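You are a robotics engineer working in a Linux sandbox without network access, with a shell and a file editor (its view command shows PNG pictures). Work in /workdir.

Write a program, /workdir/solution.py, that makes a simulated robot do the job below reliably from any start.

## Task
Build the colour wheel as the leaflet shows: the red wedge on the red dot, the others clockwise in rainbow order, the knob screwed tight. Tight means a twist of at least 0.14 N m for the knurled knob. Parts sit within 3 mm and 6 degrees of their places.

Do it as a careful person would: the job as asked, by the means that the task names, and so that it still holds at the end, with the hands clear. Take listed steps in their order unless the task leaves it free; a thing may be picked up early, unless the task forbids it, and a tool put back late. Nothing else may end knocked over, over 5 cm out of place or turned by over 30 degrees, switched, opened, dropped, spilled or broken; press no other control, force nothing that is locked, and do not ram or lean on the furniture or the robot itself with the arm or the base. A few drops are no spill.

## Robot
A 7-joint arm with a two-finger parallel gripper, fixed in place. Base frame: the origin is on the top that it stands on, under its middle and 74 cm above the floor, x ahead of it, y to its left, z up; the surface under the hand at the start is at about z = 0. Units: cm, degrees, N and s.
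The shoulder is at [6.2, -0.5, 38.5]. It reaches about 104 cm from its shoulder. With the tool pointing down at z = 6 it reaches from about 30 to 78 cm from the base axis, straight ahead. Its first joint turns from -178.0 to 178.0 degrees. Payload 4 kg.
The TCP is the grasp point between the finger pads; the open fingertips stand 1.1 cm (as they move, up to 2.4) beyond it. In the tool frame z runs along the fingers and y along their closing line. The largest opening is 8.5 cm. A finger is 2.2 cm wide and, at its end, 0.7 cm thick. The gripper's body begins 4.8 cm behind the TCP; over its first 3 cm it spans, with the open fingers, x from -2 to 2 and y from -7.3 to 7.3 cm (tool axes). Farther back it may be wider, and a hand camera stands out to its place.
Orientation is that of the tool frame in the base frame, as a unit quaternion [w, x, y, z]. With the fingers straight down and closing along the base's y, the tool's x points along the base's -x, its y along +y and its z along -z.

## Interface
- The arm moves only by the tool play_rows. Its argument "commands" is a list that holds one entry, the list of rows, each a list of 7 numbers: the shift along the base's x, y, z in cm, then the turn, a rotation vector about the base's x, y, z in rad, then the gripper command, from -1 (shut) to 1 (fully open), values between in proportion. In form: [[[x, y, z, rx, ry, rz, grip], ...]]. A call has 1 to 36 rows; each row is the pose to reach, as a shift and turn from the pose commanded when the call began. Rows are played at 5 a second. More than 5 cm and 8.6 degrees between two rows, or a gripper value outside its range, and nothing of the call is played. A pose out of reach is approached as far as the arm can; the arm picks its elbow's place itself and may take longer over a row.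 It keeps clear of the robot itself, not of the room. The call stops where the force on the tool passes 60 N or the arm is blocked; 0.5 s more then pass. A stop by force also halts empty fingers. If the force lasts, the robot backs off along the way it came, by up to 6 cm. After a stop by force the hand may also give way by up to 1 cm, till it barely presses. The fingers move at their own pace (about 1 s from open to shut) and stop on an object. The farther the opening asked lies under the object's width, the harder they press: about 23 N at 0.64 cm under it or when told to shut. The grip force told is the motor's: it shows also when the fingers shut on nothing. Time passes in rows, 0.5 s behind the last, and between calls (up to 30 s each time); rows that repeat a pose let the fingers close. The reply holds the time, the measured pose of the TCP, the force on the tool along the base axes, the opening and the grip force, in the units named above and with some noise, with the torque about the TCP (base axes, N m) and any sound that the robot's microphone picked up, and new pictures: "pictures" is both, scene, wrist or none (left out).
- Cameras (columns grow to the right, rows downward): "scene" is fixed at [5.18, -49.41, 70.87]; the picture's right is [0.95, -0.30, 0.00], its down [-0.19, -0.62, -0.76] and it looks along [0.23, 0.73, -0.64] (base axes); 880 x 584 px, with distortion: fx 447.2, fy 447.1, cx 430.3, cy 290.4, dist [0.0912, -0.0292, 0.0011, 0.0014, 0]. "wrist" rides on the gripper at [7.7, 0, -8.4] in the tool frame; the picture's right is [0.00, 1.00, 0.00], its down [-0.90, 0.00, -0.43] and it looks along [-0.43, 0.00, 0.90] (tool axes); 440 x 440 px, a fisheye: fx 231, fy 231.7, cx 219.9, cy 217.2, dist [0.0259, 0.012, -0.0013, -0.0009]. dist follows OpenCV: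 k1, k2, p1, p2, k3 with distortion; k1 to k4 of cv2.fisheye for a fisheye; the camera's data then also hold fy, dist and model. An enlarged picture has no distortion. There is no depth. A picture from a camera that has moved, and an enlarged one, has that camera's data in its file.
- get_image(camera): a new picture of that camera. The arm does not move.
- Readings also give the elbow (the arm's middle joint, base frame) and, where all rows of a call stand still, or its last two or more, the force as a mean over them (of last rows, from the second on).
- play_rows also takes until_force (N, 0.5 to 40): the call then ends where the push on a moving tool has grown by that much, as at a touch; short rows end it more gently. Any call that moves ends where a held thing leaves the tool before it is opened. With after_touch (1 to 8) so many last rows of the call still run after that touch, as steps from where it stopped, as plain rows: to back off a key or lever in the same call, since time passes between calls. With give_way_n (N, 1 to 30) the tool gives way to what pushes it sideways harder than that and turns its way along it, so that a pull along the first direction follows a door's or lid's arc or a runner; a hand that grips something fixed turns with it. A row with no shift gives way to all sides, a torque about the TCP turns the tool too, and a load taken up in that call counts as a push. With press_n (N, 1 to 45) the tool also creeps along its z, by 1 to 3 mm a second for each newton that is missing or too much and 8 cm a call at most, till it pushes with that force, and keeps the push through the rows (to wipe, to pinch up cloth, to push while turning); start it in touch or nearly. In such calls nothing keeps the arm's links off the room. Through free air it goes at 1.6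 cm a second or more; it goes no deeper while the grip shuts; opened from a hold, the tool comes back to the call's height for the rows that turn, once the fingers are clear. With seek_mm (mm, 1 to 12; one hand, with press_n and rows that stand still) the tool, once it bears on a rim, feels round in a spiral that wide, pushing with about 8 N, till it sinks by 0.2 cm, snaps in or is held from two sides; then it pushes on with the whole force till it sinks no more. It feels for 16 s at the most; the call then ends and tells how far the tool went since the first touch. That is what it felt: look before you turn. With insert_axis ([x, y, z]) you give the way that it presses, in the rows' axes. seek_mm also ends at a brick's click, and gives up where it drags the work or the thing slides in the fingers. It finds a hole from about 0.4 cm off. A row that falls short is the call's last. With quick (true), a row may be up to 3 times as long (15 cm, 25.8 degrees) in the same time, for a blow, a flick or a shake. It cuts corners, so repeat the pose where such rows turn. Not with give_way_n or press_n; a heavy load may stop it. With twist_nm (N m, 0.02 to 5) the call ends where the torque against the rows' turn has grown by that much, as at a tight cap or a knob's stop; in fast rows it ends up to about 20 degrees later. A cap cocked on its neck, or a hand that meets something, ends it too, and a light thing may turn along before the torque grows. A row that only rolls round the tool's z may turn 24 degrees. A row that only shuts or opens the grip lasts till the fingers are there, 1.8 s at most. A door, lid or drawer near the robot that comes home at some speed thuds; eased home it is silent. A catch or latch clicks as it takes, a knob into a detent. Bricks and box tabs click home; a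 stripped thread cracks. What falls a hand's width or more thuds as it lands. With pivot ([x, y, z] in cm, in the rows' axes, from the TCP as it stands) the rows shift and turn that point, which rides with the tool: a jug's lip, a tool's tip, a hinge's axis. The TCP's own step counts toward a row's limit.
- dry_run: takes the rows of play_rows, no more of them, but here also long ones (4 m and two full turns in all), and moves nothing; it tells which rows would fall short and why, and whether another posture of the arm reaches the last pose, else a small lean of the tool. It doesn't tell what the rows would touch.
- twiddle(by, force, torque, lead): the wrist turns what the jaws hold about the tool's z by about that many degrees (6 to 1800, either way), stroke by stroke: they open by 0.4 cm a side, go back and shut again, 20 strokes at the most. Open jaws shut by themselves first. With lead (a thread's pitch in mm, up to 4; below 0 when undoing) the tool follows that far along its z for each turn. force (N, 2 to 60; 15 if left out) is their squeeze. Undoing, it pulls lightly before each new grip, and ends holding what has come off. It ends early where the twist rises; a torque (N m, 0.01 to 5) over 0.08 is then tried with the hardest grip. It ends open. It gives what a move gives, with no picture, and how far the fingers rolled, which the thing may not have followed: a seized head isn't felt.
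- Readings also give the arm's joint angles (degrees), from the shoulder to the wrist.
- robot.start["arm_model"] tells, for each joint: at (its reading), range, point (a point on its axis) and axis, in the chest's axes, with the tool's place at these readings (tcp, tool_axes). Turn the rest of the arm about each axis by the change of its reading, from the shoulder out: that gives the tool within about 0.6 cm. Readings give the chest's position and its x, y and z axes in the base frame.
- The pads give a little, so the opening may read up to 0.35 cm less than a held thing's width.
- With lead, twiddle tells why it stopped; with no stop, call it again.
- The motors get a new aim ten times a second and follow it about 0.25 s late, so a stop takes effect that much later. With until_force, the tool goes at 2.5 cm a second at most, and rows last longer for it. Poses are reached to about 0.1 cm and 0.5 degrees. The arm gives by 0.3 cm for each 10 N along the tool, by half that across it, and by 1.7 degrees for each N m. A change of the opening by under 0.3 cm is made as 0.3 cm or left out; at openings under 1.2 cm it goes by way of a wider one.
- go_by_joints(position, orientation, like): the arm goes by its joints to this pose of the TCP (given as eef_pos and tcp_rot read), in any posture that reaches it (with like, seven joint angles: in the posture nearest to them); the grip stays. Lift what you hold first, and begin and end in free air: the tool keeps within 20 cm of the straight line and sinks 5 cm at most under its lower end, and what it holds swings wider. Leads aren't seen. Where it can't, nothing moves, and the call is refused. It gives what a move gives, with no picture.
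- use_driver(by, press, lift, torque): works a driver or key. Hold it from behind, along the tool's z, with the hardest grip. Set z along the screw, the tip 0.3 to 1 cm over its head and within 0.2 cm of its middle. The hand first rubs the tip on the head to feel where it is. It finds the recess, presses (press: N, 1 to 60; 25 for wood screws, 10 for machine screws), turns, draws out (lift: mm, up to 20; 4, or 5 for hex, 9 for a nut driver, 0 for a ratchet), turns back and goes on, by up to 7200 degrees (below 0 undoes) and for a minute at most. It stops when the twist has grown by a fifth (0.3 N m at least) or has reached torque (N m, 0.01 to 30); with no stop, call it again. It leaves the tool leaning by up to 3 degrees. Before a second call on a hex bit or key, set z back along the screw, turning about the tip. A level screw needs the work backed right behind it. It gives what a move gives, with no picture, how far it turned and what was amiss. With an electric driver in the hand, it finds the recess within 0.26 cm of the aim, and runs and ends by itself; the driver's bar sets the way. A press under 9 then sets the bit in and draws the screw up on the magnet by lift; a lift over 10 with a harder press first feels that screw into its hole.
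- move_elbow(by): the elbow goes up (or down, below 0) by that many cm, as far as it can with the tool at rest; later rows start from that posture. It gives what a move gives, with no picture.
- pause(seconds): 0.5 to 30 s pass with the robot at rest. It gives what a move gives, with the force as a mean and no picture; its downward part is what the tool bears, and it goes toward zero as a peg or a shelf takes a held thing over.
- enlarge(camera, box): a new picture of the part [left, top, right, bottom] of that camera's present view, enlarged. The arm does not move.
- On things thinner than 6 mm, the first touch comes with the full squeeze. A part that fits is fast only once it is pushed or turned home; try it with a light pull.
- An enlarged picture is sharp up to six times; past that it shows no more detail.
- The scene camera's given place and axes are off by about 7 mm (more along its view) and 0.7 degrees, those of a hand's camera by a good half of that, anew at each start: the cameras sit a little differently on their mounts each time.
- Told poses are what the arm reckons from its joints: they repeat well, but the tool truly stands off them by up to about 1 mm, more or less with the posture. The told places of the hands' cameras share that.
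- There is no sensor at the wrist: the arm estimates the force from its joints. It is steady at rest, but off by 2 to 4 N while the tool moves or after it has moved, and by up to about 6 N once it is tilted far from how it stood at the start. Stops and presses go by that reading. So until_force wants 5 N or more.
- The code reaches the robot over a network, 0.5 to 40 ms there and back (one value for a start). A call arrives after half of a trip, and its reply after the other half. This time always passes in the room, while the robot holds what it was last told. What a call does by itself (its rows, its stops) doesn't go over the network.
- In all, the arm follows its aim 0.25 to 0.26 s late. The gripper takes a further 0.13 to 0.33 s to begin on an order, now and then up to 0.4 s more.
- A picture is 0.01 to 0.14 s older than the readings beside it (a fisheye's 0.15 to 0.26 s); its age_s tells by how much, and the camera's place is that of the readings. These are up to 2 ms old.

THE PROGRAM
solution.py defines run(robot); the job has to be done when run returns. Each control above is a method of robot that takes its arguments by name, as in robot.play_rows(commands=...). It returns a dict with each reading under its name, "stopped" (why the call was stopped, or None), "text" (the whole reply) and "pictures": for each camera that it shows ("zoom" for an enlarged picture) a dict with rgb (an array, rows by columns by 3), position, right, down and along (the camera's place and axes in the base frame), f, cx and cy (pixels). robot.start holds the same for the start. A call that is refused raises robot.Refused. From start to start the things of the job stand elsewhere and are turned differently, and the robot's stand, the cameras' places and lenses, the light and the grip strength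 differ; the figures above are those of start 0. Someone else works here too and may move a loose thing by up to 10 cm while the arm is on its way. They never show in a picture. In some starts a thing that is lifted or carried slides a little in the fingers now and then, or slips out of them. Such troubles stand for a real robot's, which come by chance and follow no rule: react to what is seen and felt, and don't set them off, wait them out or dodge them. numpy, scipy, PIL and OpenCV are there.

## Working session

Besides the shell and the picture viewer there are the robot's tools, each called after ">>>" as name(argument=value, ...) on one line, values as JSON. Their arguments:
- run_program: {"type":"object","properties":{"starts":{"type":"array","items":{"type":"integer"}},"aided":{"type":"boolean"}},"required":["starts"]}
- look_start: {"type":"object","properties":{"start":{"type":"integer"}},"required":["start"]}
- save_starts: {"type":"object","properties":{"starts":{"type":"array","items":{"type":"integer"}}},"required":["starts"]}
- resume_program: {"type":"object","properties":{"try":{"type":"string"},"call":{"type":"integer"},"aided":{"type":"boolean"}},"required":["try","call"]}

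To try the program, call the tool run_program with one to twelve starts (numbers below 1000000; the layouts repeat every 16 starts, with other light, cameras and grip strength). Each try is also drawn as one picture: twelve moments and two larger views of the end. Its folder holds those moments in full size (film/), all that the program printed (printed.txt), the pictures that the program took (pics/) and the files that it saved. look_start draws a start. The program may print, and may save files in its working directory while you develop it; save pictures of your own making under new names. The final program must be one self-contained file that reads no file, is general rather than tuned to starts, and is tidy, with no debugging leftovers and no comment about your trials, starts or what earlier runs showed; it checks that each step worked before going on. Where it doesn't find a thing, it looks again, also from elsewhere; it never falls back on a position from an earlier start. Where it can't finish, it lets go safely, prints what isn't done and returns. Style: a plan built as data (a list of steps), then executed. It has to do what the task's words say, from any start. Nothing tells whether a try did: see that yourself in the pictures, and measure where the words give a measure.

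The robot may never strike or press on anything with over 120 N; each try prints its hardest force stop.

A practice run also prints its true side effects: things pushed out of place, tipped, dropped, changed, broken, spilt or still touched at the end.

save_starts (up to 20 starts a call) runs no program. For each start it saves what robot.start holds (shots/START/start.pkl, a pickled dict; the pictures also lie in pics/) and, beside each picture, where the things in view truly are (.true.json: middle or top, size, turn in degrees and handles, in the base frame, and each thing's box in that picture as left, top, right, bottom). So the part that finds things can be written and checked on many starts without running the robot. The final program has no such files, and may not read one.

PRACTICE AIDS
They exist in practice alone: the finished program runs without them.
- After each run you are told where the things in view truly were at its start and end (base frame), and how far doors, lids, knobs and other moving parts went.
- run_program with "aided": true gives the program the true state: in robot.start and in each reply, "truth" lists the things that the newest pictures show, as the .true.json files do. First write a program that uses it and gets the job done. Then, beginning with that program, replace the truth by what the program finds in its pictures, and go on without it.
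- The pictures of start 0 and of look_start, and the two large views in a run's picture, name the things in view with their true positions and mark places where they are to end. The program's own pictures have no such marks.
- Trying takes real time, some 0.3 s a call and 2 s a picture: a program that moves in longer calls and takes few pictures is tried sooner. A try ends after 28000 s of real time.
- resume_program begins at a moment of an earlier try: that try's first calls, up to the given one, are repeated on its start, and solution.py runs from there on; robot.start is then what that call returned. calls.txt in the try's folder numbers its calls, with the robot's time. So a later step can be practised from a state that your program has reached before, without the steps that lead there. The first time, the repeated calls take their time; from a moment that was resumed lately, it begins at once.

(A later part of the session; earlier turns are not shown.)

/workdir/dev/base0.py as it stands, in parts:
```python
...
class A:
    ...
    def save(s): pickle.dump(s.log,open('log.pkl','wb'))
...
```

>>> run_program(starts=[4001,4002,4004,4006,4007,4008,4009,4010,4012,4014,4015,4019])

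```text
start 4001: the program ran to its end; ended at 1047 s after 443 calls; force stops 0; side effects: none; picture: runs/036_start4001/film.png
truly, at the start (base frame, cm): spindle stand middle [37.2, 35.7, 4.6], turned -134.0 degrees; pocket wheel middle [11.2, 35.9, 2.5], turned 50.0 degrees; red wedge middle [68.7, 36.4, 2.2], turned 8.0 degrees; orange wedge middle [51.9, 29.7, 2.2], turned -34.0 degrees; yellow wedge middle [57.0, 43.2, 2.2], turned -53.0 degrees; green wedge middle [57.9, 20.0, 2.2], turned 178.0 degrees; teal wedge middle [69.8, 43.3, 2.2], turned -4.0 degrees; blue wedge middle [68.7, 27.4, 2.2], turned -9.0 degrees; purple wedge middle [61.2, 31.9, 2.2], turned 3.0 degrees; knurled knob middle [15.2, 23.1, 2.2], turned 0.0 degrees; wedge board middle [61.2, 32.0, 0.6], turned 0.0 degrees; colour wheel leaflet middle [35.2, 58.5, 13.3], turned 0.0 degrees; wheel board middle [11.2, 31.9, 0.6], turned 0.0 degrees
truly, at the end (base frame, cm): spindle stand middle [37.2, 35.7, 4.6], turned -134.0 degrees; pocket wheel middle [37.2, 35.7, 6.8], turned -2.0 degrees; red wedge middle [37.4, 40.8, 6.9], turned -1.0 degrees; orange wedge middle [41.3, 38.8, 6.9], turned -53.0 degrees; yellow wedge middle [42.2, 34.4, 6.9], turned -104.0 degrees; green wedge middle [39.3, 31.0, 6.9], turned -155.0 degrees; teal wedge middle [34.9, 31.1, 6.9], turned 153.0 degrees; blue wedge middle [32.1, 34.7, 6.9], turned 101.0 degrees; purple wedge middle [33.3, 39.0, 6.9], turned 50.0 degrees; knurled knob middle [37.2, 35.7, 9.2], turned -63.0 degrees; wedge board middle [61.2, 32.0, 0.6], turned 0.0 degrees; colour wheel leaflet middle [35.2, 58.5, 13.3], turned 0.0 degrees; wheel board middle [11.2, 31.9, 0.6], turned 0.0 degrees; rag tub middle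 [84.9, 39.9, 3.5], turned 0.0 degrees
The colour wheel is built and its knob is tight.

start 4002: the program ran to its end; ended at 1253 s after 497 calls; force stops 0; side effects: none; picture: runs/036_start4002/film.png
truly, at the start (base frame, cm): spindle stand middle [32.6, -36.9, 4.6], turned -80.0 degrees; brass bush middle [16.8, -6.3, 1.3], turned 0.0 degrees; pocket wheel middle [38.9, -15.5, 2.5], turned 95.0 degrees; red wedge middle [36.4, -68.7, 2.2], turned -82.0 degrees; orange wedge middle [27.2, -49.2, 2.1], turned -32.0 degrees; yellow wedge middle [46.2, -70.6, 1.8], turned -121.0 degrees; green wedge middle [18.0, -50.4, 1.9], turned 41.0 degrees; teal wedge middle [41.9, -49.0, 2.0], turned 30.0 degrees; blue wedge middle [27.4, -68.7, 2.2], turned -99.0 degrees; purple wedge middle [27.9, -59.3, 2.2], turned -20.0 degrees; knurled knob middle [26.4, -11.9, 2.2], turned 137.0 degrees; colour wheel leaflet middle [58.5, -35.2, 13.3], turned -90.0 degrees; wheel board middle [31.9, -11.2, 0.6], turned -90.0 degrees; wedge board middle [32.0, -61.2, 0.6], turned -90.0 degrees
truly, at the end (base frame, cm): spindle stand middle [32.5, -37.0, 4.6], turned -80.0 degrees; pocket wheel middle [32.5, -37.0, 6.8], turned 90.0 degrees; red wedge middle [27.3, -36.9, 6.9], turned 90.0 degrees; orange wedge middle [29.3, -33.0, 6.9], turned 38.0 degrees; yellow wedge middle [33.7, -32.0, 6.9], turned -13.0 degrees; green wedge middle [37.1, -34.8, 6.9], turned -64.0 degrees; teal wedge middle [37.2, -39.2, 6.9], turned -116.0 degrees; blue wedge middle [33.6, -42.1, 6.9], turned -167.0 degrees; purple wedge middle [29.2, -41.0, 6.9], turned 141.0 degrees; knurled knob middle [32.5, -37.0, 9.2], turned 76.0 degrees; colour wheel leaflet middle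 [58.5, -35.2, 13.3], turned -90.0 degrees; wheel board middle [31.9, -11.2, 0.6], turned -90.0 degrees; wedge board middle [32.0, -61.2, 0.6], turned -90.0 degrees
Could not put the teal wedge in its pocket yet: the teal sits too badly in the fingers to be fitted
The colour wheel is built and its knob is tight.

start 4004: the program ran to its end; ended at 1182 s after 460 calls; force stops 0; side effects: none; picture: runs/036_start4004/film.png
truly, at the start (base frame, cm): spindle stand middle [45.7, 14.2, 4.6], turned 36.0 degrees; brass bush middle [75.4, 39.5, 1.3], turned 107.0 degrees; pocket wheel middle [74.0, 21.0, 2.5], turned -118.0 degrees; red wedge middle [33.8, -17.8, 2.2], turned -127.0 degrees; orange wedge middle [40.5, 0.4, 2.2], turned 65.0 degrees; yellow wedge middle [44.1, -17.0, 2.2], turned -15.0 degrees; green wedge middle [32.3, 8.1, 1.6], turned 178.0 degrees; teal wedge middle [47.0, -6.1, 2.2], turned 116.0 degrees; blue wedge middle [27.4, -11.4, 2.2], turned -144.0 degrees; purple wedge middle [38.0, -9.4, 2.2], turned 35.0 degrees; knurled knob middle [59.3, 34.3, 1.2], turned -22.0 degrees; wheel board middle [71.2, 26.1, 0.6], turned -135.0 degrees
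truly, at the end (base frame, cm): spindle stand middle [45.8, 14.1, 4.6], turned 36.0 degrees; pocket wheel middle [45.8, 14.2, 6.8], turned 179.0 degrees; red wedge middle [45.7, 9.1, 6.9], turned 178.0 degrees; orange wedge middle [41.7, 11.1, 6.9], turned 128.0 degrees; yellow wedge middle [40.8, 15.4, 6.9], turned 76.0 degrees; green wedge middle [43.6, 18.8, 6.9], turned 26.0 degrees; teal wedge middle [48.1, 18.8, 6.9], turned -26.0 degrees; blue wedge middle [50.8, 15.2, 6.9], turned -78.0 degrees; purple wedge middle [49.7, 10.9, 6.9], turned -130.0 degrees; knurled knob middle [45.8, 14.1, 9.2], turned -80.0 degrees; wheel board middle [71.2, 26.1, 0.6], turned -135.0 degrees; wedge board middle [35.9, -9.3, 0.6], turned -135.0 degrees; colour wheel leaflet middle [73.4, -9.4, 13.3], turned -135.0 degrees
Could not put the bush on the spindle yet: the fingers closed badly at the bush
Could not put the yellow wedge in its pocket yet: the part slipped from the fingers
The colour wheel is built and its knob is tight.

start 4006: the program ran to its end; ended at 1184 s after 472 calls; force stops 0; side effects: none; picture: runs/036_start4006/film.png
truly, at the start (base frame, cm): spindle stand middle [50.0, 12.4, 4.6], turned 56.0 degrees; brass bush middle [66.3, 38.5, 2.5], turned -21.0 degrees; pocket wheel middle [75.0, 28.6, 2.5], turned 57.0 degrees; red wedge middle [33.8, -17.8, 2.2], turned -127.0 degrees; orange wedge middle [39.8, -0.2, 2.2], turned 152.0 degrees; yellow wedge middle [44.8, -16.3, 2.2], turned -101.0 degrees; green wedge middle [31.9, 2.1, 2.2], turned 41.0 degrees; teal wedge middle [47.3, -7.2, 2.2], turned -58.0 degrees; blue wedge middle [27.4, -11.4, 2.2], turned -144.0 degrees; purple wedge middle [36.5, -7.8, 2.2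], turned 114.0 degrees; knurled knob middle [57.8, 28.9, 2.2], turned 18.0 degrees; wedge board middle [35.9, -9.3, 0.6], turned -135.0 degrees; rag tub middle [24.8, -31.7, 3.5], turned -135.0 degrees; polishing cloth middle [20.8, -32.9, 3.4], its own corners [[27.7, -23.7, 0.5], [25.3, -33.8, 0.5], [21.2, -42.8, -3.2], [15.9, -25.5, 1.0]], 18% lying open; colour wheel leaflet middle [73.2, -9.2, 13.3], turned -135.0 degrees
truly, at the end (base frame, cm): spindle stand middle [50.0, 12.4, 4.6], turned 55.0 degrees; pocket wheel middle [50.0, 12.4, 6.8], turned 0.0 degrees; red wedge middle [50.1, 17.6, 6.9], turned 1.0 degrees; orange wedge middle [54.1, 15.6, 6.9], turned -51.0 degrees; yellow wedge middle [55.1, 11.3, 6.9], turned -103.0 degrees; green wedge middle [52.3, 7.8, 6.9], turned -154.0 degrees; teal wedge middle [47.9, 7.8, 6.9], turned 154.0 degrees; blue wedge middle [45.1, 11.3, 6.9], turned 103.0 degrees; purple wedge middle [46.0, 15.7, 6.9], turned 51.0 degrees; knurled knob middle [50.0, 12.4, 9.2], turned 17.0 degrees; wedge board middle [35.9, -9.3, 0.6], turned -135.0 degrees; colour wheel leaflet middle [73.2, -9.2, 13.3], turned -135.0 degrees; wheel board middle [71.6, 26.6, 0.6], turned -134.0 degrees
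Could not put the bush on the spindle yet: the fingers met something at the bush
Could not put the yellow wedge in its pocket yet: the yellow sits too badly in the fingers to be fitted
The colour wheel is built and its knob is tight.

start 4007: the program ran to its end; ended at 1157 s after 465 calls; force stops 0; side effects: none; picture: runs/036_start4007/film.png
truly, at the start (base frame, cm): spindle stand middle [33.1, 45.5, 4.6], turned -10.0 degrees; brass bush middle [13.8, 69.5, 1.3], turned 139.0 degrees; pocket wheel middle [35.9, 68.8, 2.5], turned -40.0 degrees; red wedge middle [36.5, 11.3, 2.2], turned -82.0 degrees; orange wedge middle [28.1, 29.8, 2.2], turned -32.0 degrees; yellow wedge middle [44.3, 9.0, 2.2], turned -23.0 degrees; green wedge middle [23.2, 18.8, 2.2], turned -95.0 degrees; teal wedge middle [39.3, 27.5, 2.2], turned -136.0 degrees; blue wedge middle [27.5, 11.3, 2.2], turned -99.0 degrees; purple wedge middle [32.0, 18.8, 2.2], turned -87.0 degrees; knurled knob middle [20.0, 62.7, 2.2], turned -146.0 degrees; wedge board middle [32.0, 18.8, 0.6], turned -90.0 degrees; rag tub middle [39.9, -4.9, 3.5], turned -90.0 degrees; polishing cloth middle [37.9, -8.6, 3.4], its own corners [[36.3, 2.8, 0.5], [41.8, -6.0, 0.5], [45.2, -15.3, -3.2], [29.3, -6.9, 1.0]], 18% lying open; colour wheel leaflet middle [58.5, 44.8, 13.3], turned -90.0 degrees
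truly, at the end (base frame, cm): spindle stand middle [33.1, 45.5, 4.6], turned -10.0 degrees; pocket wheel middle [33.1, 45.5, 6.8], turned -91.0 degrees; red wedge middle [38.3, 45.5, 6.9], turned -90.0 degrees; orange wedge middle [36.3, 41.4, 6.9], turned -142.0 degrees; yellow wedge middle [32.0, 40.5, 6.9], turned 166.0 degrees; green wedge middle [28.5, 43.3, 6.9], turned 116.0 degrees; teal wedge middle [28.5, 47.7, 6.9], turned 64.0 degrees; blue wedge middle [32.0, 50.6, 6.9], turned 13.0 degrees; purple wedge middle [36.3, 49.5, 6.9], turned -39.0 degrees; knurled knob middle [33.1, 45.5, 9.2], turned -170.0 degrees; wheel board middle [31.9, 68.8, 0.6], turned -90.0 degrees; colour wheel leaflet middle [58.5, 44.8, 13.3], turned -90.0 degrees; wedge board middle [32.0, 18.8, 0.6], turned -90.0 degrees; blue t-shirt middle [43.9, 93.6, 3.5], its own corners (two of the hem, then the upper outer ends) [[35.8, 94.1, 0.2], [43.4, 95.9, 0.1], [45.5, 83.7, 0.1], [37.8, 100.9, 0.3]], the middle of its top edge [53.1, 88.3, 0.2], 17% lying open
Could not put the yellow wedge in its pocket yet: the yellow sits too badly in the fingers to be fitted
The colour wheel is built and its knob is tight.

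start 4008: the program ran to its end; ended at 1409 s after 571 calls; force stops 0; side effects: none; picture: runs/036_start4008/film.png
truly, at the start (base frame, cm): spindle stand middle [44.5, -33.8, 4.6], turned 79.0 degrees; brass bush middle [79.1, -18.3, 1.3], turned -96.0 degrees; pocket wheel middle [73.0, -34.8, 2.5], turned -6.0 degrees; red wedge middle [11.3, -36.4, 2.2], turned -172.0 degrees; orange wedge middle [28.8, -21.3, 2.2], turned -37.0 degrees; yellow wedge middle [10.7, -46.4, 1.8], turned 99.0 degrees; green wedge middle [18.7, -20.8, 2.2], turned -3.0 degrees; teal wedge middle [18.7, -44.4, 2.2], turned -77.0 degrees; blue wedge middle [11.3, -27.4, 2.2], turned 171.0 degrees; purple wedge middle [18.8, -31.9, 2.2], turned -177.0 degrees; knurled knob middle [61.8, -20.2, 2.2], turned 175.0 degrees; colour wheel leaflet middle [44.8, -58.5, 13.3], turned -180.0 degrees; wheel board middle [68.8, -31.9, 0.6], turned -180.0 degrees; wedge board middle [18.8, -32.0, 0.6], turned -180.0 degrees
truly, at the end (base frame, cm): spindle stand middle [44.5, -33.8, 4.6], turned 79.0 degrees; pocket wheel middle [44.5, -33.9, 6.8], turned -62.0 degrees; red wedge middle [49.1, -31.4, 6.9], turned -62.0 degrees; orange wedge middle [49.3, -36.0, 6.9], turned -113.0 degrees; yellow wedge middle [45.8, -38.8, 6.9], turned 15.0 degrees; green wedge middle [41.5, -38.0, 6.9], turned 145.0 degrees; teal wedge middle [39.4, -34.1, 6.9], turned 92.0 degrees; blue wedge middle [41.1, -30.0, 6.9], turned 41.0 degrees; purple wedge middle [45.4, -28.8, 6.9], turned -10.0 degrees; knurled knob middle [44.5, -33.8, 9.2], turned 177.0 degrees; wedge board middle [18.8, -32.0, 0.6], turned -180.0 degrees; colour wheel leaflet middle [44.8, -58.5, 13.3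], turned -180.0 degrees; wheel board middle [68.7, -31.9, 0.6], turned -179.0 degrees
Could not put the bush on the spindle yet: the part slipped from the fingers
Could not put the yellow wedge in its pocket yet: the part slipped from the fingers
Could not put the green wedge in its pocket yet: the part slipped from the fingers
Could not put the blue wedge in its pocket yet: the part slipped from the fingers
The colour wheel is built and its knob is tight.

start 4009: the program ran to its end; ended at 1100 s after 445 calls; force stops 0; side effects: none; picture: runs/036_start4009/film.png
truly, at the start (base frame, cm): spindle stand middle [43.4, -25.8, 4.6], turned 96.0 degrees; brass bush middle [77.4, -15.3, 1.3], turned 171.0 degrees; pocket wheel middle [73.8, -37.6, 2.5], turned -88.0 degrees; red wedge middle [13.3, -39.1, 2.2], turned 8.0 degrees; orange wedge middle [27.9, -25.9, 2.2], turned -4.0 degrees; yellow wedge middle [25.2, -44.1, 2.2], turned 19.0 degrees; green wedge middle [24.9, -19.5, 2.2], turned -176.0 degrees; teal wedge middle [26.3, -36.4, 2.2], turned -170.0 degrees; blue wedge middle [11.3, -27.4, 2.2], turned 171.0 degrees; purple wedge middle [18.8, -31.9, 2.2], turned -177.0 degrees; knurled knob middle [67.8, -21.3, 2.2], turned 2.0 degrees
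truly, at the end (base frame, cm): spindle stand middle [43.4, -25.8, 4.6], turned 96.0 degrees; pocket wheel middle [43.4, -25.8, 6.8], turned -121.0 degrees; red wedge middle [47.8, -28.5, 6.9], turned -121.0 degrees; orange wedge middle [44.1, -30.9, 6.9], turned -172.0 degrees; yellow wedge middle [39.8, -29.5, 6.9], turned 136.0 degrees; green wedge middle [38.3, -25.3, 6.9], turned 85.0 degrees; teal wedge middle [40.6, -21.6, 6.9], turned 34.0 degrees; blue wedge middle [45.0, -20.9, 6.9], turned -17.0 degrees; purple wedge middle [48.3, -24.0, 6.9], turned -69.0 degrees; knurled knob middle [43.4, -25.8, 9.2], turned 3.0 degrees; wheel board middle [70.1, -32.6, 0.6], turned -180.0 degrees; wedge board middle [18.8, -32.0, 0.6], turned -180.0 degrees; colour wheel leaflet middle [44.8, -58.5, 13.3], turned -180.0 degrees
Could not put the blue wedge in its pocket yet: the fingers closed badly at the blue
The colour wheel is built and its knob is tight.

start 4010: the program ran to its end; ended at 1062 s after 437 calls; force stops 0; side effects: none; picture: runs/036_start4010/film.png
truly, at the start (base frame, cm): spindle stand middle [39.4, -25.8, 4.6], turned 151.0 degrees; brass bush middle [64.0, -15.5, 1.3], turned 6.0 degrees; pocket wheel middle [66.8, -35.7, 2.5], turned 75.0 degrees; red wedge middle [6.3, -36.4, 2.2], turned -172.0 degrees; orange wedge middle [24.9, -27.8, 2.2], turned -18.0 degrees; yellow wedge middle [13.8, -40.7, 2.2], turned -176.0 degrees; green wedge middle [13.8, -23.1, 2.2], turned 175.0 degrees; teal wedge middle [21.7, -39.5, 2.2], turned -24.0 degrees; blue wedge middle [6.3, -27.4, 2.2], turned 171.0 degrees; purple wedge middle [13.8, -31.9, 2.2], turned -177.0 degrees; knurled knob middle [62.6, -21.4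, 2.2], turned -135.0 degrees; colour wheel leaflet middle [39.8, -58.5, 13.3], turned -180.0 degrees; wedge board middle [13.8, -32.0, 0.6], turned -180.0 degrees; wheel board middle [63.8, -31.9, 0.6], turned -180.0 degrees
truly, at the end (base frame, cm): spindle stand middle [39.4, -25.8, 4.6], turned 150.0 degrees; pocket wheel middle [39.5, -25.9, 6.8], turned -2.0 degrees; red wedge middle [39.6, -20.7, 6.9], turned -1.0 degrees; orange wedge middle [43.6, -22.8, 6.9], turned -53.0 degrees; yellow wedge middle [44.5, -27.1, 6.9], turned -104.0 degrees; green wedge middle [41.6, -30.5, 6.9], turned -156.0 degrees; teal wedge middle [37.1, -30.4, 6.9], turned 153.0 degrees; blue wedge middle [34.4, -26.9, 6.9], turned 101.0 degrees; purple wedge middle [35.6, -22.5, 6.9], turned 50.0 degrees; knurled knob middle [39.4, -25.8, 9.2], turned -134.0 degrees; wedge board middle [13.8, -32.0, 0.6], turned -180.0 degrees; colour wheel leaflet middle [39.8, -58.5, 13.3], turned -180.0 degrees; wheel board middle [63.8, -31.9, 0.6], turned -180.0 degrees
Could not put the bush on the spindle yet: the fingers closed badly at the bush
The colour wheel is built and its knob is tight.

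start 4012: the program ran to its end; ended at 1064 s after 421 calls; force stops 0; side effects: none; picture: runs/036_start4012/film.png
truly, at the start (base frame, cm): spindle stand middle [54.2, 10.5, 4.6], turned -110.0 degrees; brass bush middle [64.4, 39.8, 1.3], turned 32.0 degrees; pocket wheel middle [72.7, 19.4, 2.5], turned -35.0 degrees; red wedge middle [33.8, -17.8, 2.2], turned -127.0 degrees; orange wedge middle [39.4, 2.1, 2.2], turned 47.0 degrees; yellow wedge middle [42.8, -22.7, 1.8], turned 144.0 degrees; green wedge middle [29.7, -3.1, 2.2], turned -140.0 degrees; teal wedge middle [44.4, -7.2, 2.2], turned -125.0 degrees; blue wedge middle [27.4, -11.4, 2.2], turned -144.0 degrees; purple wedge middle [35.9, -9.3, 2.2], turned -132.0 degrees; knurled knob middle [57.2, 29.2, 2.2], turned 94.0 degrees; wedge board middle [35.9, -9.3, 0.6], turned -135.0 degrees; colour wheel leaflet middle [72.2, -10.1, 13.3], turned -135.0 degrees
truly, at the end (base frame, cm): spindle stand middle [54.2, 10.5, 4.6], turned -113.0 degrees; pocket wheel middle [54.2, 10.5, 6.8], turned -93.0 degrees; red wedge middle [59.3, 10.2, 6.9], turned -93.0 degrees; orange wedge middle [57.1, 6.3, 6.9], turned -145.0 degrees; yellow wedge middle [52.8, 5.5, 6.9], turned 165.0 degrees; green wedge middle [49.4, 8.5, 6.9], turned 112.0 degrees; teal wedge middle [49.7, 12.9, 6.9], turned 62.0 degrees; blue wedge middle [53.3, 15.5, 6.9], turned 10.0 degrees; purple wedge middle [57.6, 14.3, 6.9], turned -42.0 degrees; knurled knob middle [54.2, 10.5, 9.2], turned 61.0 degrees; wedge board middle [35.9, -9.3, 0.6], turned -135.0 degrees; colour wheel leaflet middle [72.2, -10.1, 13.3], turned -135.0 degrees; wheel board middle [71.2, 26.1, 0.6], turned -135.0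 degrees
The colour wheel is built and its knob is tight.

start 4014: the program ran to its end; ended at 1154 s after 471 calls; force stops 0; side effects: none; picture: runs/036_start4014/film.png
truly, at the start (base frame, cm): spindle stand middle [34.0, 45.2, 4.6], turned -160.0 degrees; brass bush middle [17.6, 79.4, 1.3], turned 120.0 degrees; pocket wheel middle [31.5, 73.1, 2.5], turned -175.0 degrees; red wedge middle [36.5, 11.3, 2.2], turned -82.0 degrees; orange wedge middle [29.6, 29.5, 2.2], turned -179.0 degrees; yellow wedge middle [43.3, 20.9, 2.2], turned 74.0 degrees; green wedge middle [21.6, 23.1, 2.2], turned 167.0 degrees; teal wedge middle [36.5, 26.3, 2.2], turned -80.0 degrees; blue wedge middle [27.5, 11.3, 2.2], turned -99.0 degrees; purple wedge middle [31.9, 18.8, 2.2], turned -87.0 degrees; knurled knob middle [19.5, 64.4, 2.2], turned 65.0 degrees; wedge board middle [32.0, 18.8, 0.6], turned -90.0 degrees; rag tub middle [40.0, -4.9, 3.5], turned -90.0 degrees; polishing cloth middle [37.9, -8.6, 3.4], its own corners [[36.3, 2.8, 0.5], [41.8, -6.0, 0.5], [45.3, -15.2, -3.2], [29.3, -6.9, 1.0]], 18% lying open; colour wheel leaflet middle [57.9, 43.9, 13.3], turned -90.0 degrees
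truly, at the end (base frame, cm): spindle stand middle [34.0, 45.2, 4.6], turned -160.0 degrees; pocket wheel middle [34.0, 45.2, 6.8], turned 151.0 degrees; red wedge middle [31.5, 40.8, 6.9], turned 151.0 degrees; orange wedge middle [28.9, 44.4, 6.9], turned 100.0 degrees; yellow wedge middle [30.2, 48.7, 6.9], turned 48.0 degrees; green wedge middle [34.3, 50.4, 6.9], turned -3.0 degrees; teal wedge middle [38.2, 48.3, 6.9], turned -55.0 degrees; blue wedge middle [38.9, 43.8, 6.9], turned -107.0 degrees; purple wedge middle [35.9, 40.5, 6.9], turned -159.0 degrees; knurled knob middle [34.0, 45.2, 9.2], turned 68.0 degrees; colour wheel leaflet middle [57.9, 43.9, 13.3], turned -90.0 degrees; wedge board middle [32.0, 18.8, 0.6], turned -90.0 degrees; wheel board middle [31.9, 68.8, 0.6], turned -90.0 degrees
Could not put the red wedge in its pocket yet: the fingers met something at the red
Could not put the orange wedge in its pocket yet: the part slipped from the fingers
The colour wheel is built and its knob is tight.

start 4015: the program ran to its end; ended at 1064 s after 429 calls; force stops 0; side effects: none; picture: runs/036_start4015/film.png
truly, at the start (base frame, cm): spindle stand middle [53.6, 10.2, 4.6], turned 44.0 degrees; brass bush middle [74.6, 42.2, 1.3], turned 35.0 degrees; pocket wheel middle [74.0, 23.3, 2.5], turned -85.0 degrees; red wedge middle [33.8, -17.8, 2.2], turned -127.0 degrees; orange wedge middle [38.0, -0.8, 2.2], turned -141.0 degrees; yellow wedge middle [48.3, -9.7, 2.2], turned 87.0 degrees; green wedge middle [29.7, -3.1, 2.2], turned -140.0 degrees; teal wedge middle [38.3, -23.7, 2.2], turned -101.0 degrees; blue wedge middle [27.4, -11.4, 2.2], turned -144.0 degrees; purple wedge middle [35.9,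 -9.3, 2.2], turned -132.0 degrees; knurled knob middle [61.0, 31.9, 2.2], turned -40.0 degrees; wedge board middle [35.9, -9.3, 0.6], turned -135.0 degrees; colour wheel leaflet middle [73.0, -9.7, 13.3], turned -135.0 degrees
truly, at the end (base frame, cm): spindle stand middle [53.6, 10.2, 4.6], turned 44.0 degrees; pocket wheel middle [53.7, 10.2, 6.8], turned -150.0 degrees; red wedge middle [56.2, 5.8, 6.9], turned -150.0 degrees; orange wedge middle [51.8, 5.5, 6.9], turned 158.0 degrees; yellow wedge middle [48.8, 8.7, 6.9], turned 108.0 degrees; green wedge middle [49.4, 13.1, 6.9], turned 56.0 degrees; teal wedge middle [53.3, 15.4, 6.9], turned 4.0 degrees; blue wedge middle [57.5, 13.7, 6.9], turned -47.0 degrees; purple wedge middle [58.8, 9.4, 6.9], turned -99.0 degrees; knurled knob middle [53.6, 10.2, 9.2], turned -41.0 degrees; wheel board middle [71.2, 26.1, 0.6], turned -135.0 degrees; colour wheel leaflet middle [73.0, -9.7, 13.3], turned -135.0 degrees; wedge board middle [35.9, -9.3, 0.6], turned -135.0 degrees
The colour wheel is built and its knob is tight.

start 4019: the program ran to its end; ended at 1084 s after 446 calls; force stops 0; side effects: none; picture: runs/036_start4019/film.png
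truly, at the start (base frame, cm): spindle stand middle [28.0, -34.2, 4.6], turned 82.0 degrees; brass bush middle [14.9, -3.5, 1.3], turned 3.0 degrees; pocket wheel middle [36.9, -8.7, 2.5], turned 92.0 degrees; red wedge middle [36.5, -68.7, 2.2], turned -82.0 degrees; orange wedge middle [24.4, -61.1, 2.2], turned -165.0 degrees; yellow wedge middle [44.8, -68.7, 2.2], turned 87.0 degrees; green wedge middle [16.6, -51.3, 1.0], turned 79.0 degrees; teal wedge middle [36.5, -53.7, 2.2], turned -80.0 degrees; blue wedge middle [27.5, -68.7, 2.2], turned -99.0 degrees; purple wedge middle [31.9, -61.2, 2.2], turned -87.0 degrees; knurled knob middle [22.9, -19.4, 2.2], turned -4.0 degrees; wheel board middle [32.6, -10.3, 0.6], turned -92.0 degrees; blue t-shirt middle [43.8, 13.6, 3.5], its own corners (two of the hem, then the upper outer ends) [[35.8, 14.1, 0.2], [43.4, 15.9, 0.1], [45.5, 3.8, 0.1], [37.8, 20.9, 0.3]], the middle of its top edge [53.1, 8.3, 0.2], 17% lying open; colour wheel leaflet middle [58.0, -37.6, 13.3], turned -92.0 degrees
truly, at the end (base frame, cm): spindle stand middle [28.0, -34.2, 4.6], turned 82.0 degrees; pocket wheel middle [28.0, -34.2, 6.8], turned -62.0 degrees; red wedge middle [32.6, -31.8, 6.9], turned -62.0 degrees; orange wedge middle [32.7, -36.3, 6.9], turned -113.0 degrees; yellow wedge middle [29.4, -39.2, 6.9], turned -164.0 degrees; green wedge middle [25.0, -38.4, 6.9], turned 143.0 degrees; teal wedge middle [22.9, -34.4, 6.9], turned 92.0 degrees; blue wedge middle [24.7, -30.4, 6.9], turned 41.0 degrees; purple wedge middle [29.0, -29.2, 6.9], turned -10.0 degrees; knurled knob middle [28.0, -34.2, 9.2], turned 0.0 degrees; wedge board middle [32.0, -61.2, 0.6], turned -90.0 degrees; wheel board middle [32.6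, -10.3, 0.6], turned -92.0 degrees; colour wheel leaflet middle [58.0, -37.6, 13.3], turned -92.0 degrees
Could not put the bush on the spindle yet: the fingers closed badly at the bush
The colour wheel is built and its knob is tight.
```

```bash
cd /workdir; python - <<'E'
import glob
from PIL import Image, ImageDraw
z=sorted(glob.glob('runs/036_start4008/pics/*_zoom.png'))[-2:]
im=Image.new('RGB',(1600,800))
for i,f in enumerate(z): im.paste(Image.open(f).convert('RGB').resize((800,800),Image.LANCZOS),(800*i,0))
im.save('/tmp/m.png')
ds=sorted(glob.glob('runs/036_start*'))
im=Image.new('RGB',(1600,1200))
for i,d in enumerate(ds):
    p=Image.open(sorted(glob.glob(d+'/pics/*_zoom.png'))[-1]).convert('RGB').resize((400,400),Image.LANCZOS)
    ImageDraw.Draw(p).text((4,4),d[-4:],fill=(255,255,0)); im.paste(p,(400*(i%4),400*(i//4)))
im.save('/tmp/n.png')
E
```

```text
(no output)
```

View /tmp/m.png

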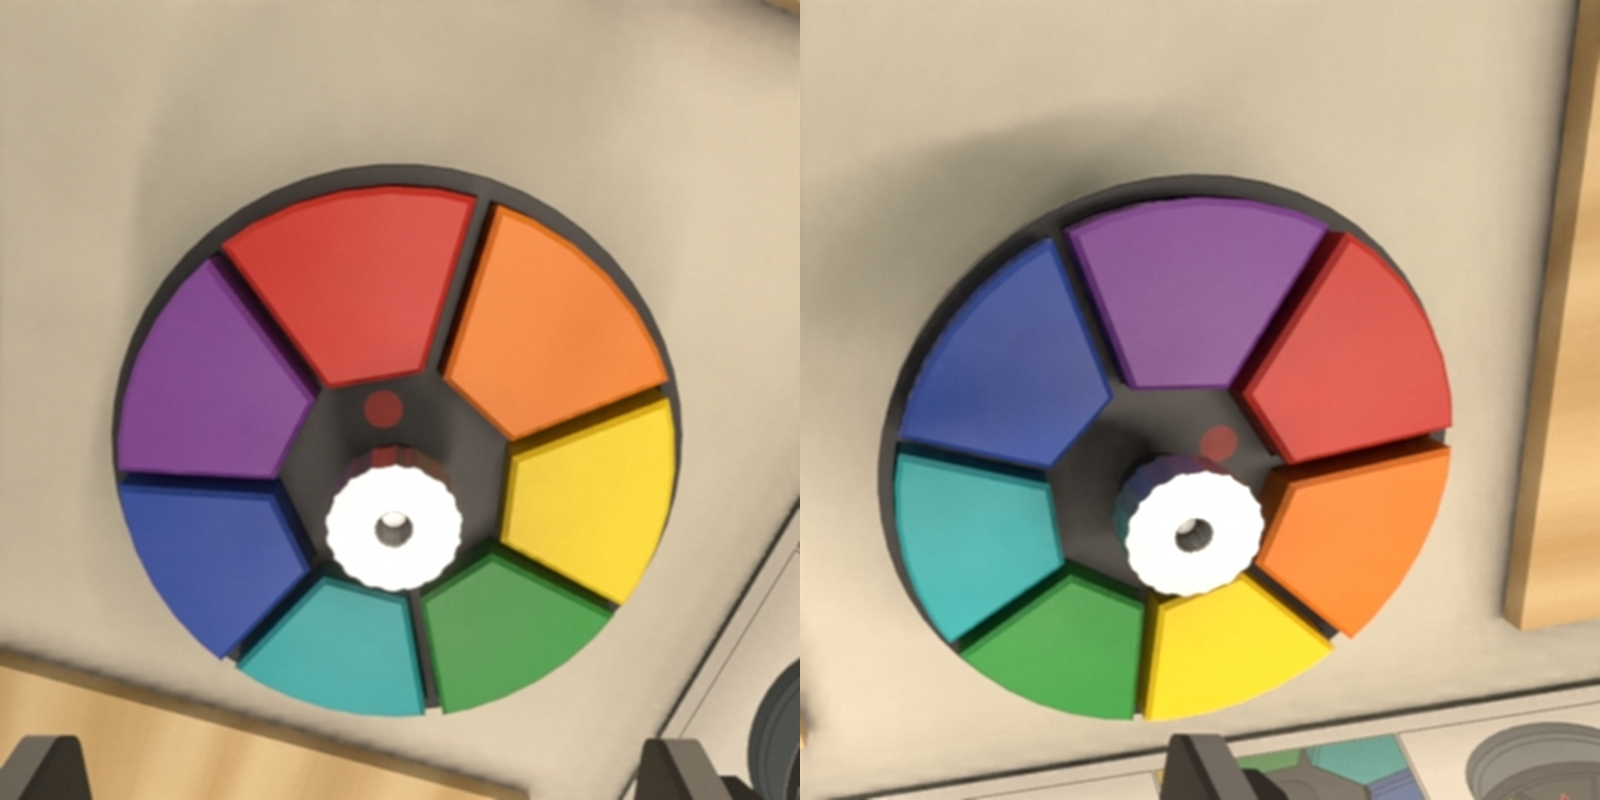

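View /tmp/n.png

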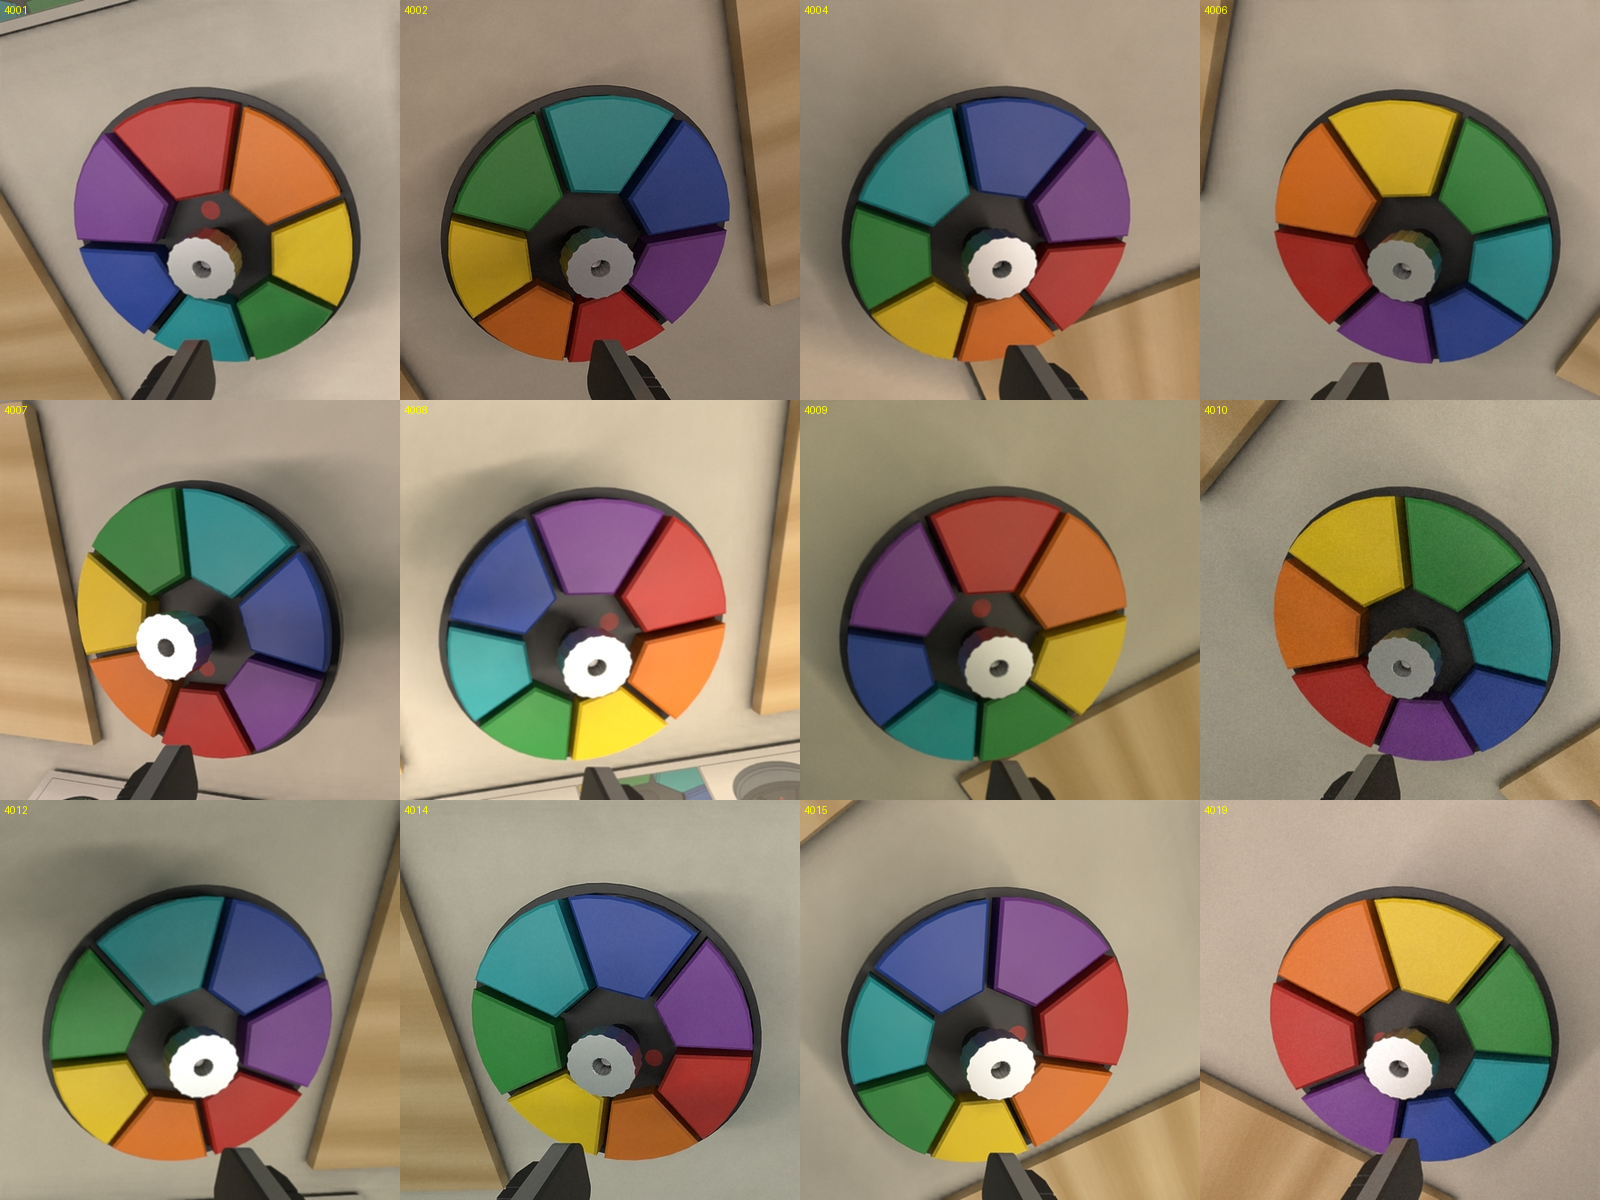

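```bash
cd /workdir; python - <<'E'
import numpy as np
D={4001:"37.2 35.7 -2 37.4 40.8 -1 41.3 38.8 -53 42.2 34.4 -104 39.3 31.0 -155 34.9 31.1 153 32.1 34.7 101 33.3 39.0 50",
4002:"32.5 -37 90 27.3 -36.9 90 29.3 -33 38 33.7 -32 -13 37.1 -34.8 -64 37.2 -39.2 -116 33.6 -42.1 -167 29.2 -41 141",
4004:"45.8 14.2 179 45.7 9.1 178 41.7 11.1 128 40.8 15.4 76 43.6 18.8 26 48.1 18.8 -26 50.8 15.2 -78 49.7 10.9 -130",
4006:"50 12.4 0 50.1 17.6 1 54.1 15.6 -51 55.1 11.3 -103 52.3 7.8 -154 47.9 7.8 154 45.1 11.3 103 46 15.7 51",
4007:"33.1 45.5 -91 38.3 45.5 -90 36.3 41.4 -142 32 40.5 166 28.5 43.3 116 28.5 47.7 64 32 50.6 13 36.3 49.5 -39",
4008:"44.5 -33.9 -62 49.1 -31.4 -62 49.3 -36 -113 45.8 -38.8 15 41.5 -38 145 39.4 -34.1 92 41.1 -30 41 45.4 -28.8 -10",
4009:"43.4 -25.8 -121 47.8 -28.5 -121 44.1 -30.9 -172 39.8 -29.5 136 38.3 -25.3 85 40.6 -21.6 34 45 -20.9 -17 48.3 -24 -69",
4010:"39.5 -25.9 -2 39.6 -20.7 -1 43.6 -22.8 -53 44.5 -27.1 -104 41.6 -30.5 -156 37.1 -30.4 153 34.4 -26.9 101 35.6 -22.5 50",
4012:"54.2 10.5 -93 59.3 10.2 -93 57.1 6.3 -145 52.8 5.5 165 49.4 8.5 112 49.7 12.9 62 53.3 15.5 10 57.6 14.3 -42",
4014:"34 45.2 151 31.5 40.8 151 28.9 44.4 100 30.2 48.7 48 34.3 50.4 -3 38.2 48.3 -55 38.9 43.8 -107 35.9 40.5 -159",
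4015:"53.7 10.2 -150 56.2 5.8 -150 51.8 5.5 158 48.8 8.7 108 49.4 13.1 56 53.3 15.4 4 57.5 13.7 -47 58.8 9.4 -99",
4019:"28 -34.2 -62 32.6 -31.8 -62 32.7 -36.3 -113 29.4 -39.2 -164 25 -38.4 143 22.9 -34.4 92 24.7 -30.4 41 29 -29.2 -10"}
for s,t in D.items():
    a=np.array(t.split(),float).reshape(8,3); y=a[0,2]-np.arange(7)*360/7
    p=a[0,:2]+5.15*np.c_[np.cos(np.radians(y+90)),np.sin(np.radians(y+90))]
    print(s,'mm',round(10*np.linalg.norm(p-a[1:,:2],axis=1).max(),1),'deg',np.abs((a[1:,2]-y+180)%360-180).max().round(1))
E
cmp solution.py runs/036_start4019/solution.py && echo same; cat runs/036_start*/printed.txt | sed 's/.*yet: //; s/ at the .*//; s/the [a-z]* sits/sits/' | sort | uniq -c
```

```text
4001 mm 1.0 deg 1.3
4002 mm 1.1 deg 0.6
4004 mm 0.9 deg 1.3
4006 mm 1.4 deg 1.0
4007 mm 1.3 deg 1.3
4008 mm 1.0 deg 179.9
4009 mm 1.1 deg 1.1
4010 mm 1.2 deg 1.0
4012 mm 1.0 deg 0.9
4014 mm 1.3 deg 1.4
4015 mm 1.0 deg 0.9
4019 mm 1.2 deg 0.9
same
     12 The colour wheel is built and its knob is tight.
      3 sits too badly in the fingers to be fitted
      4 the fingers closed badly
      2 the fingers met something
      6 the part slipped from the fingers
```

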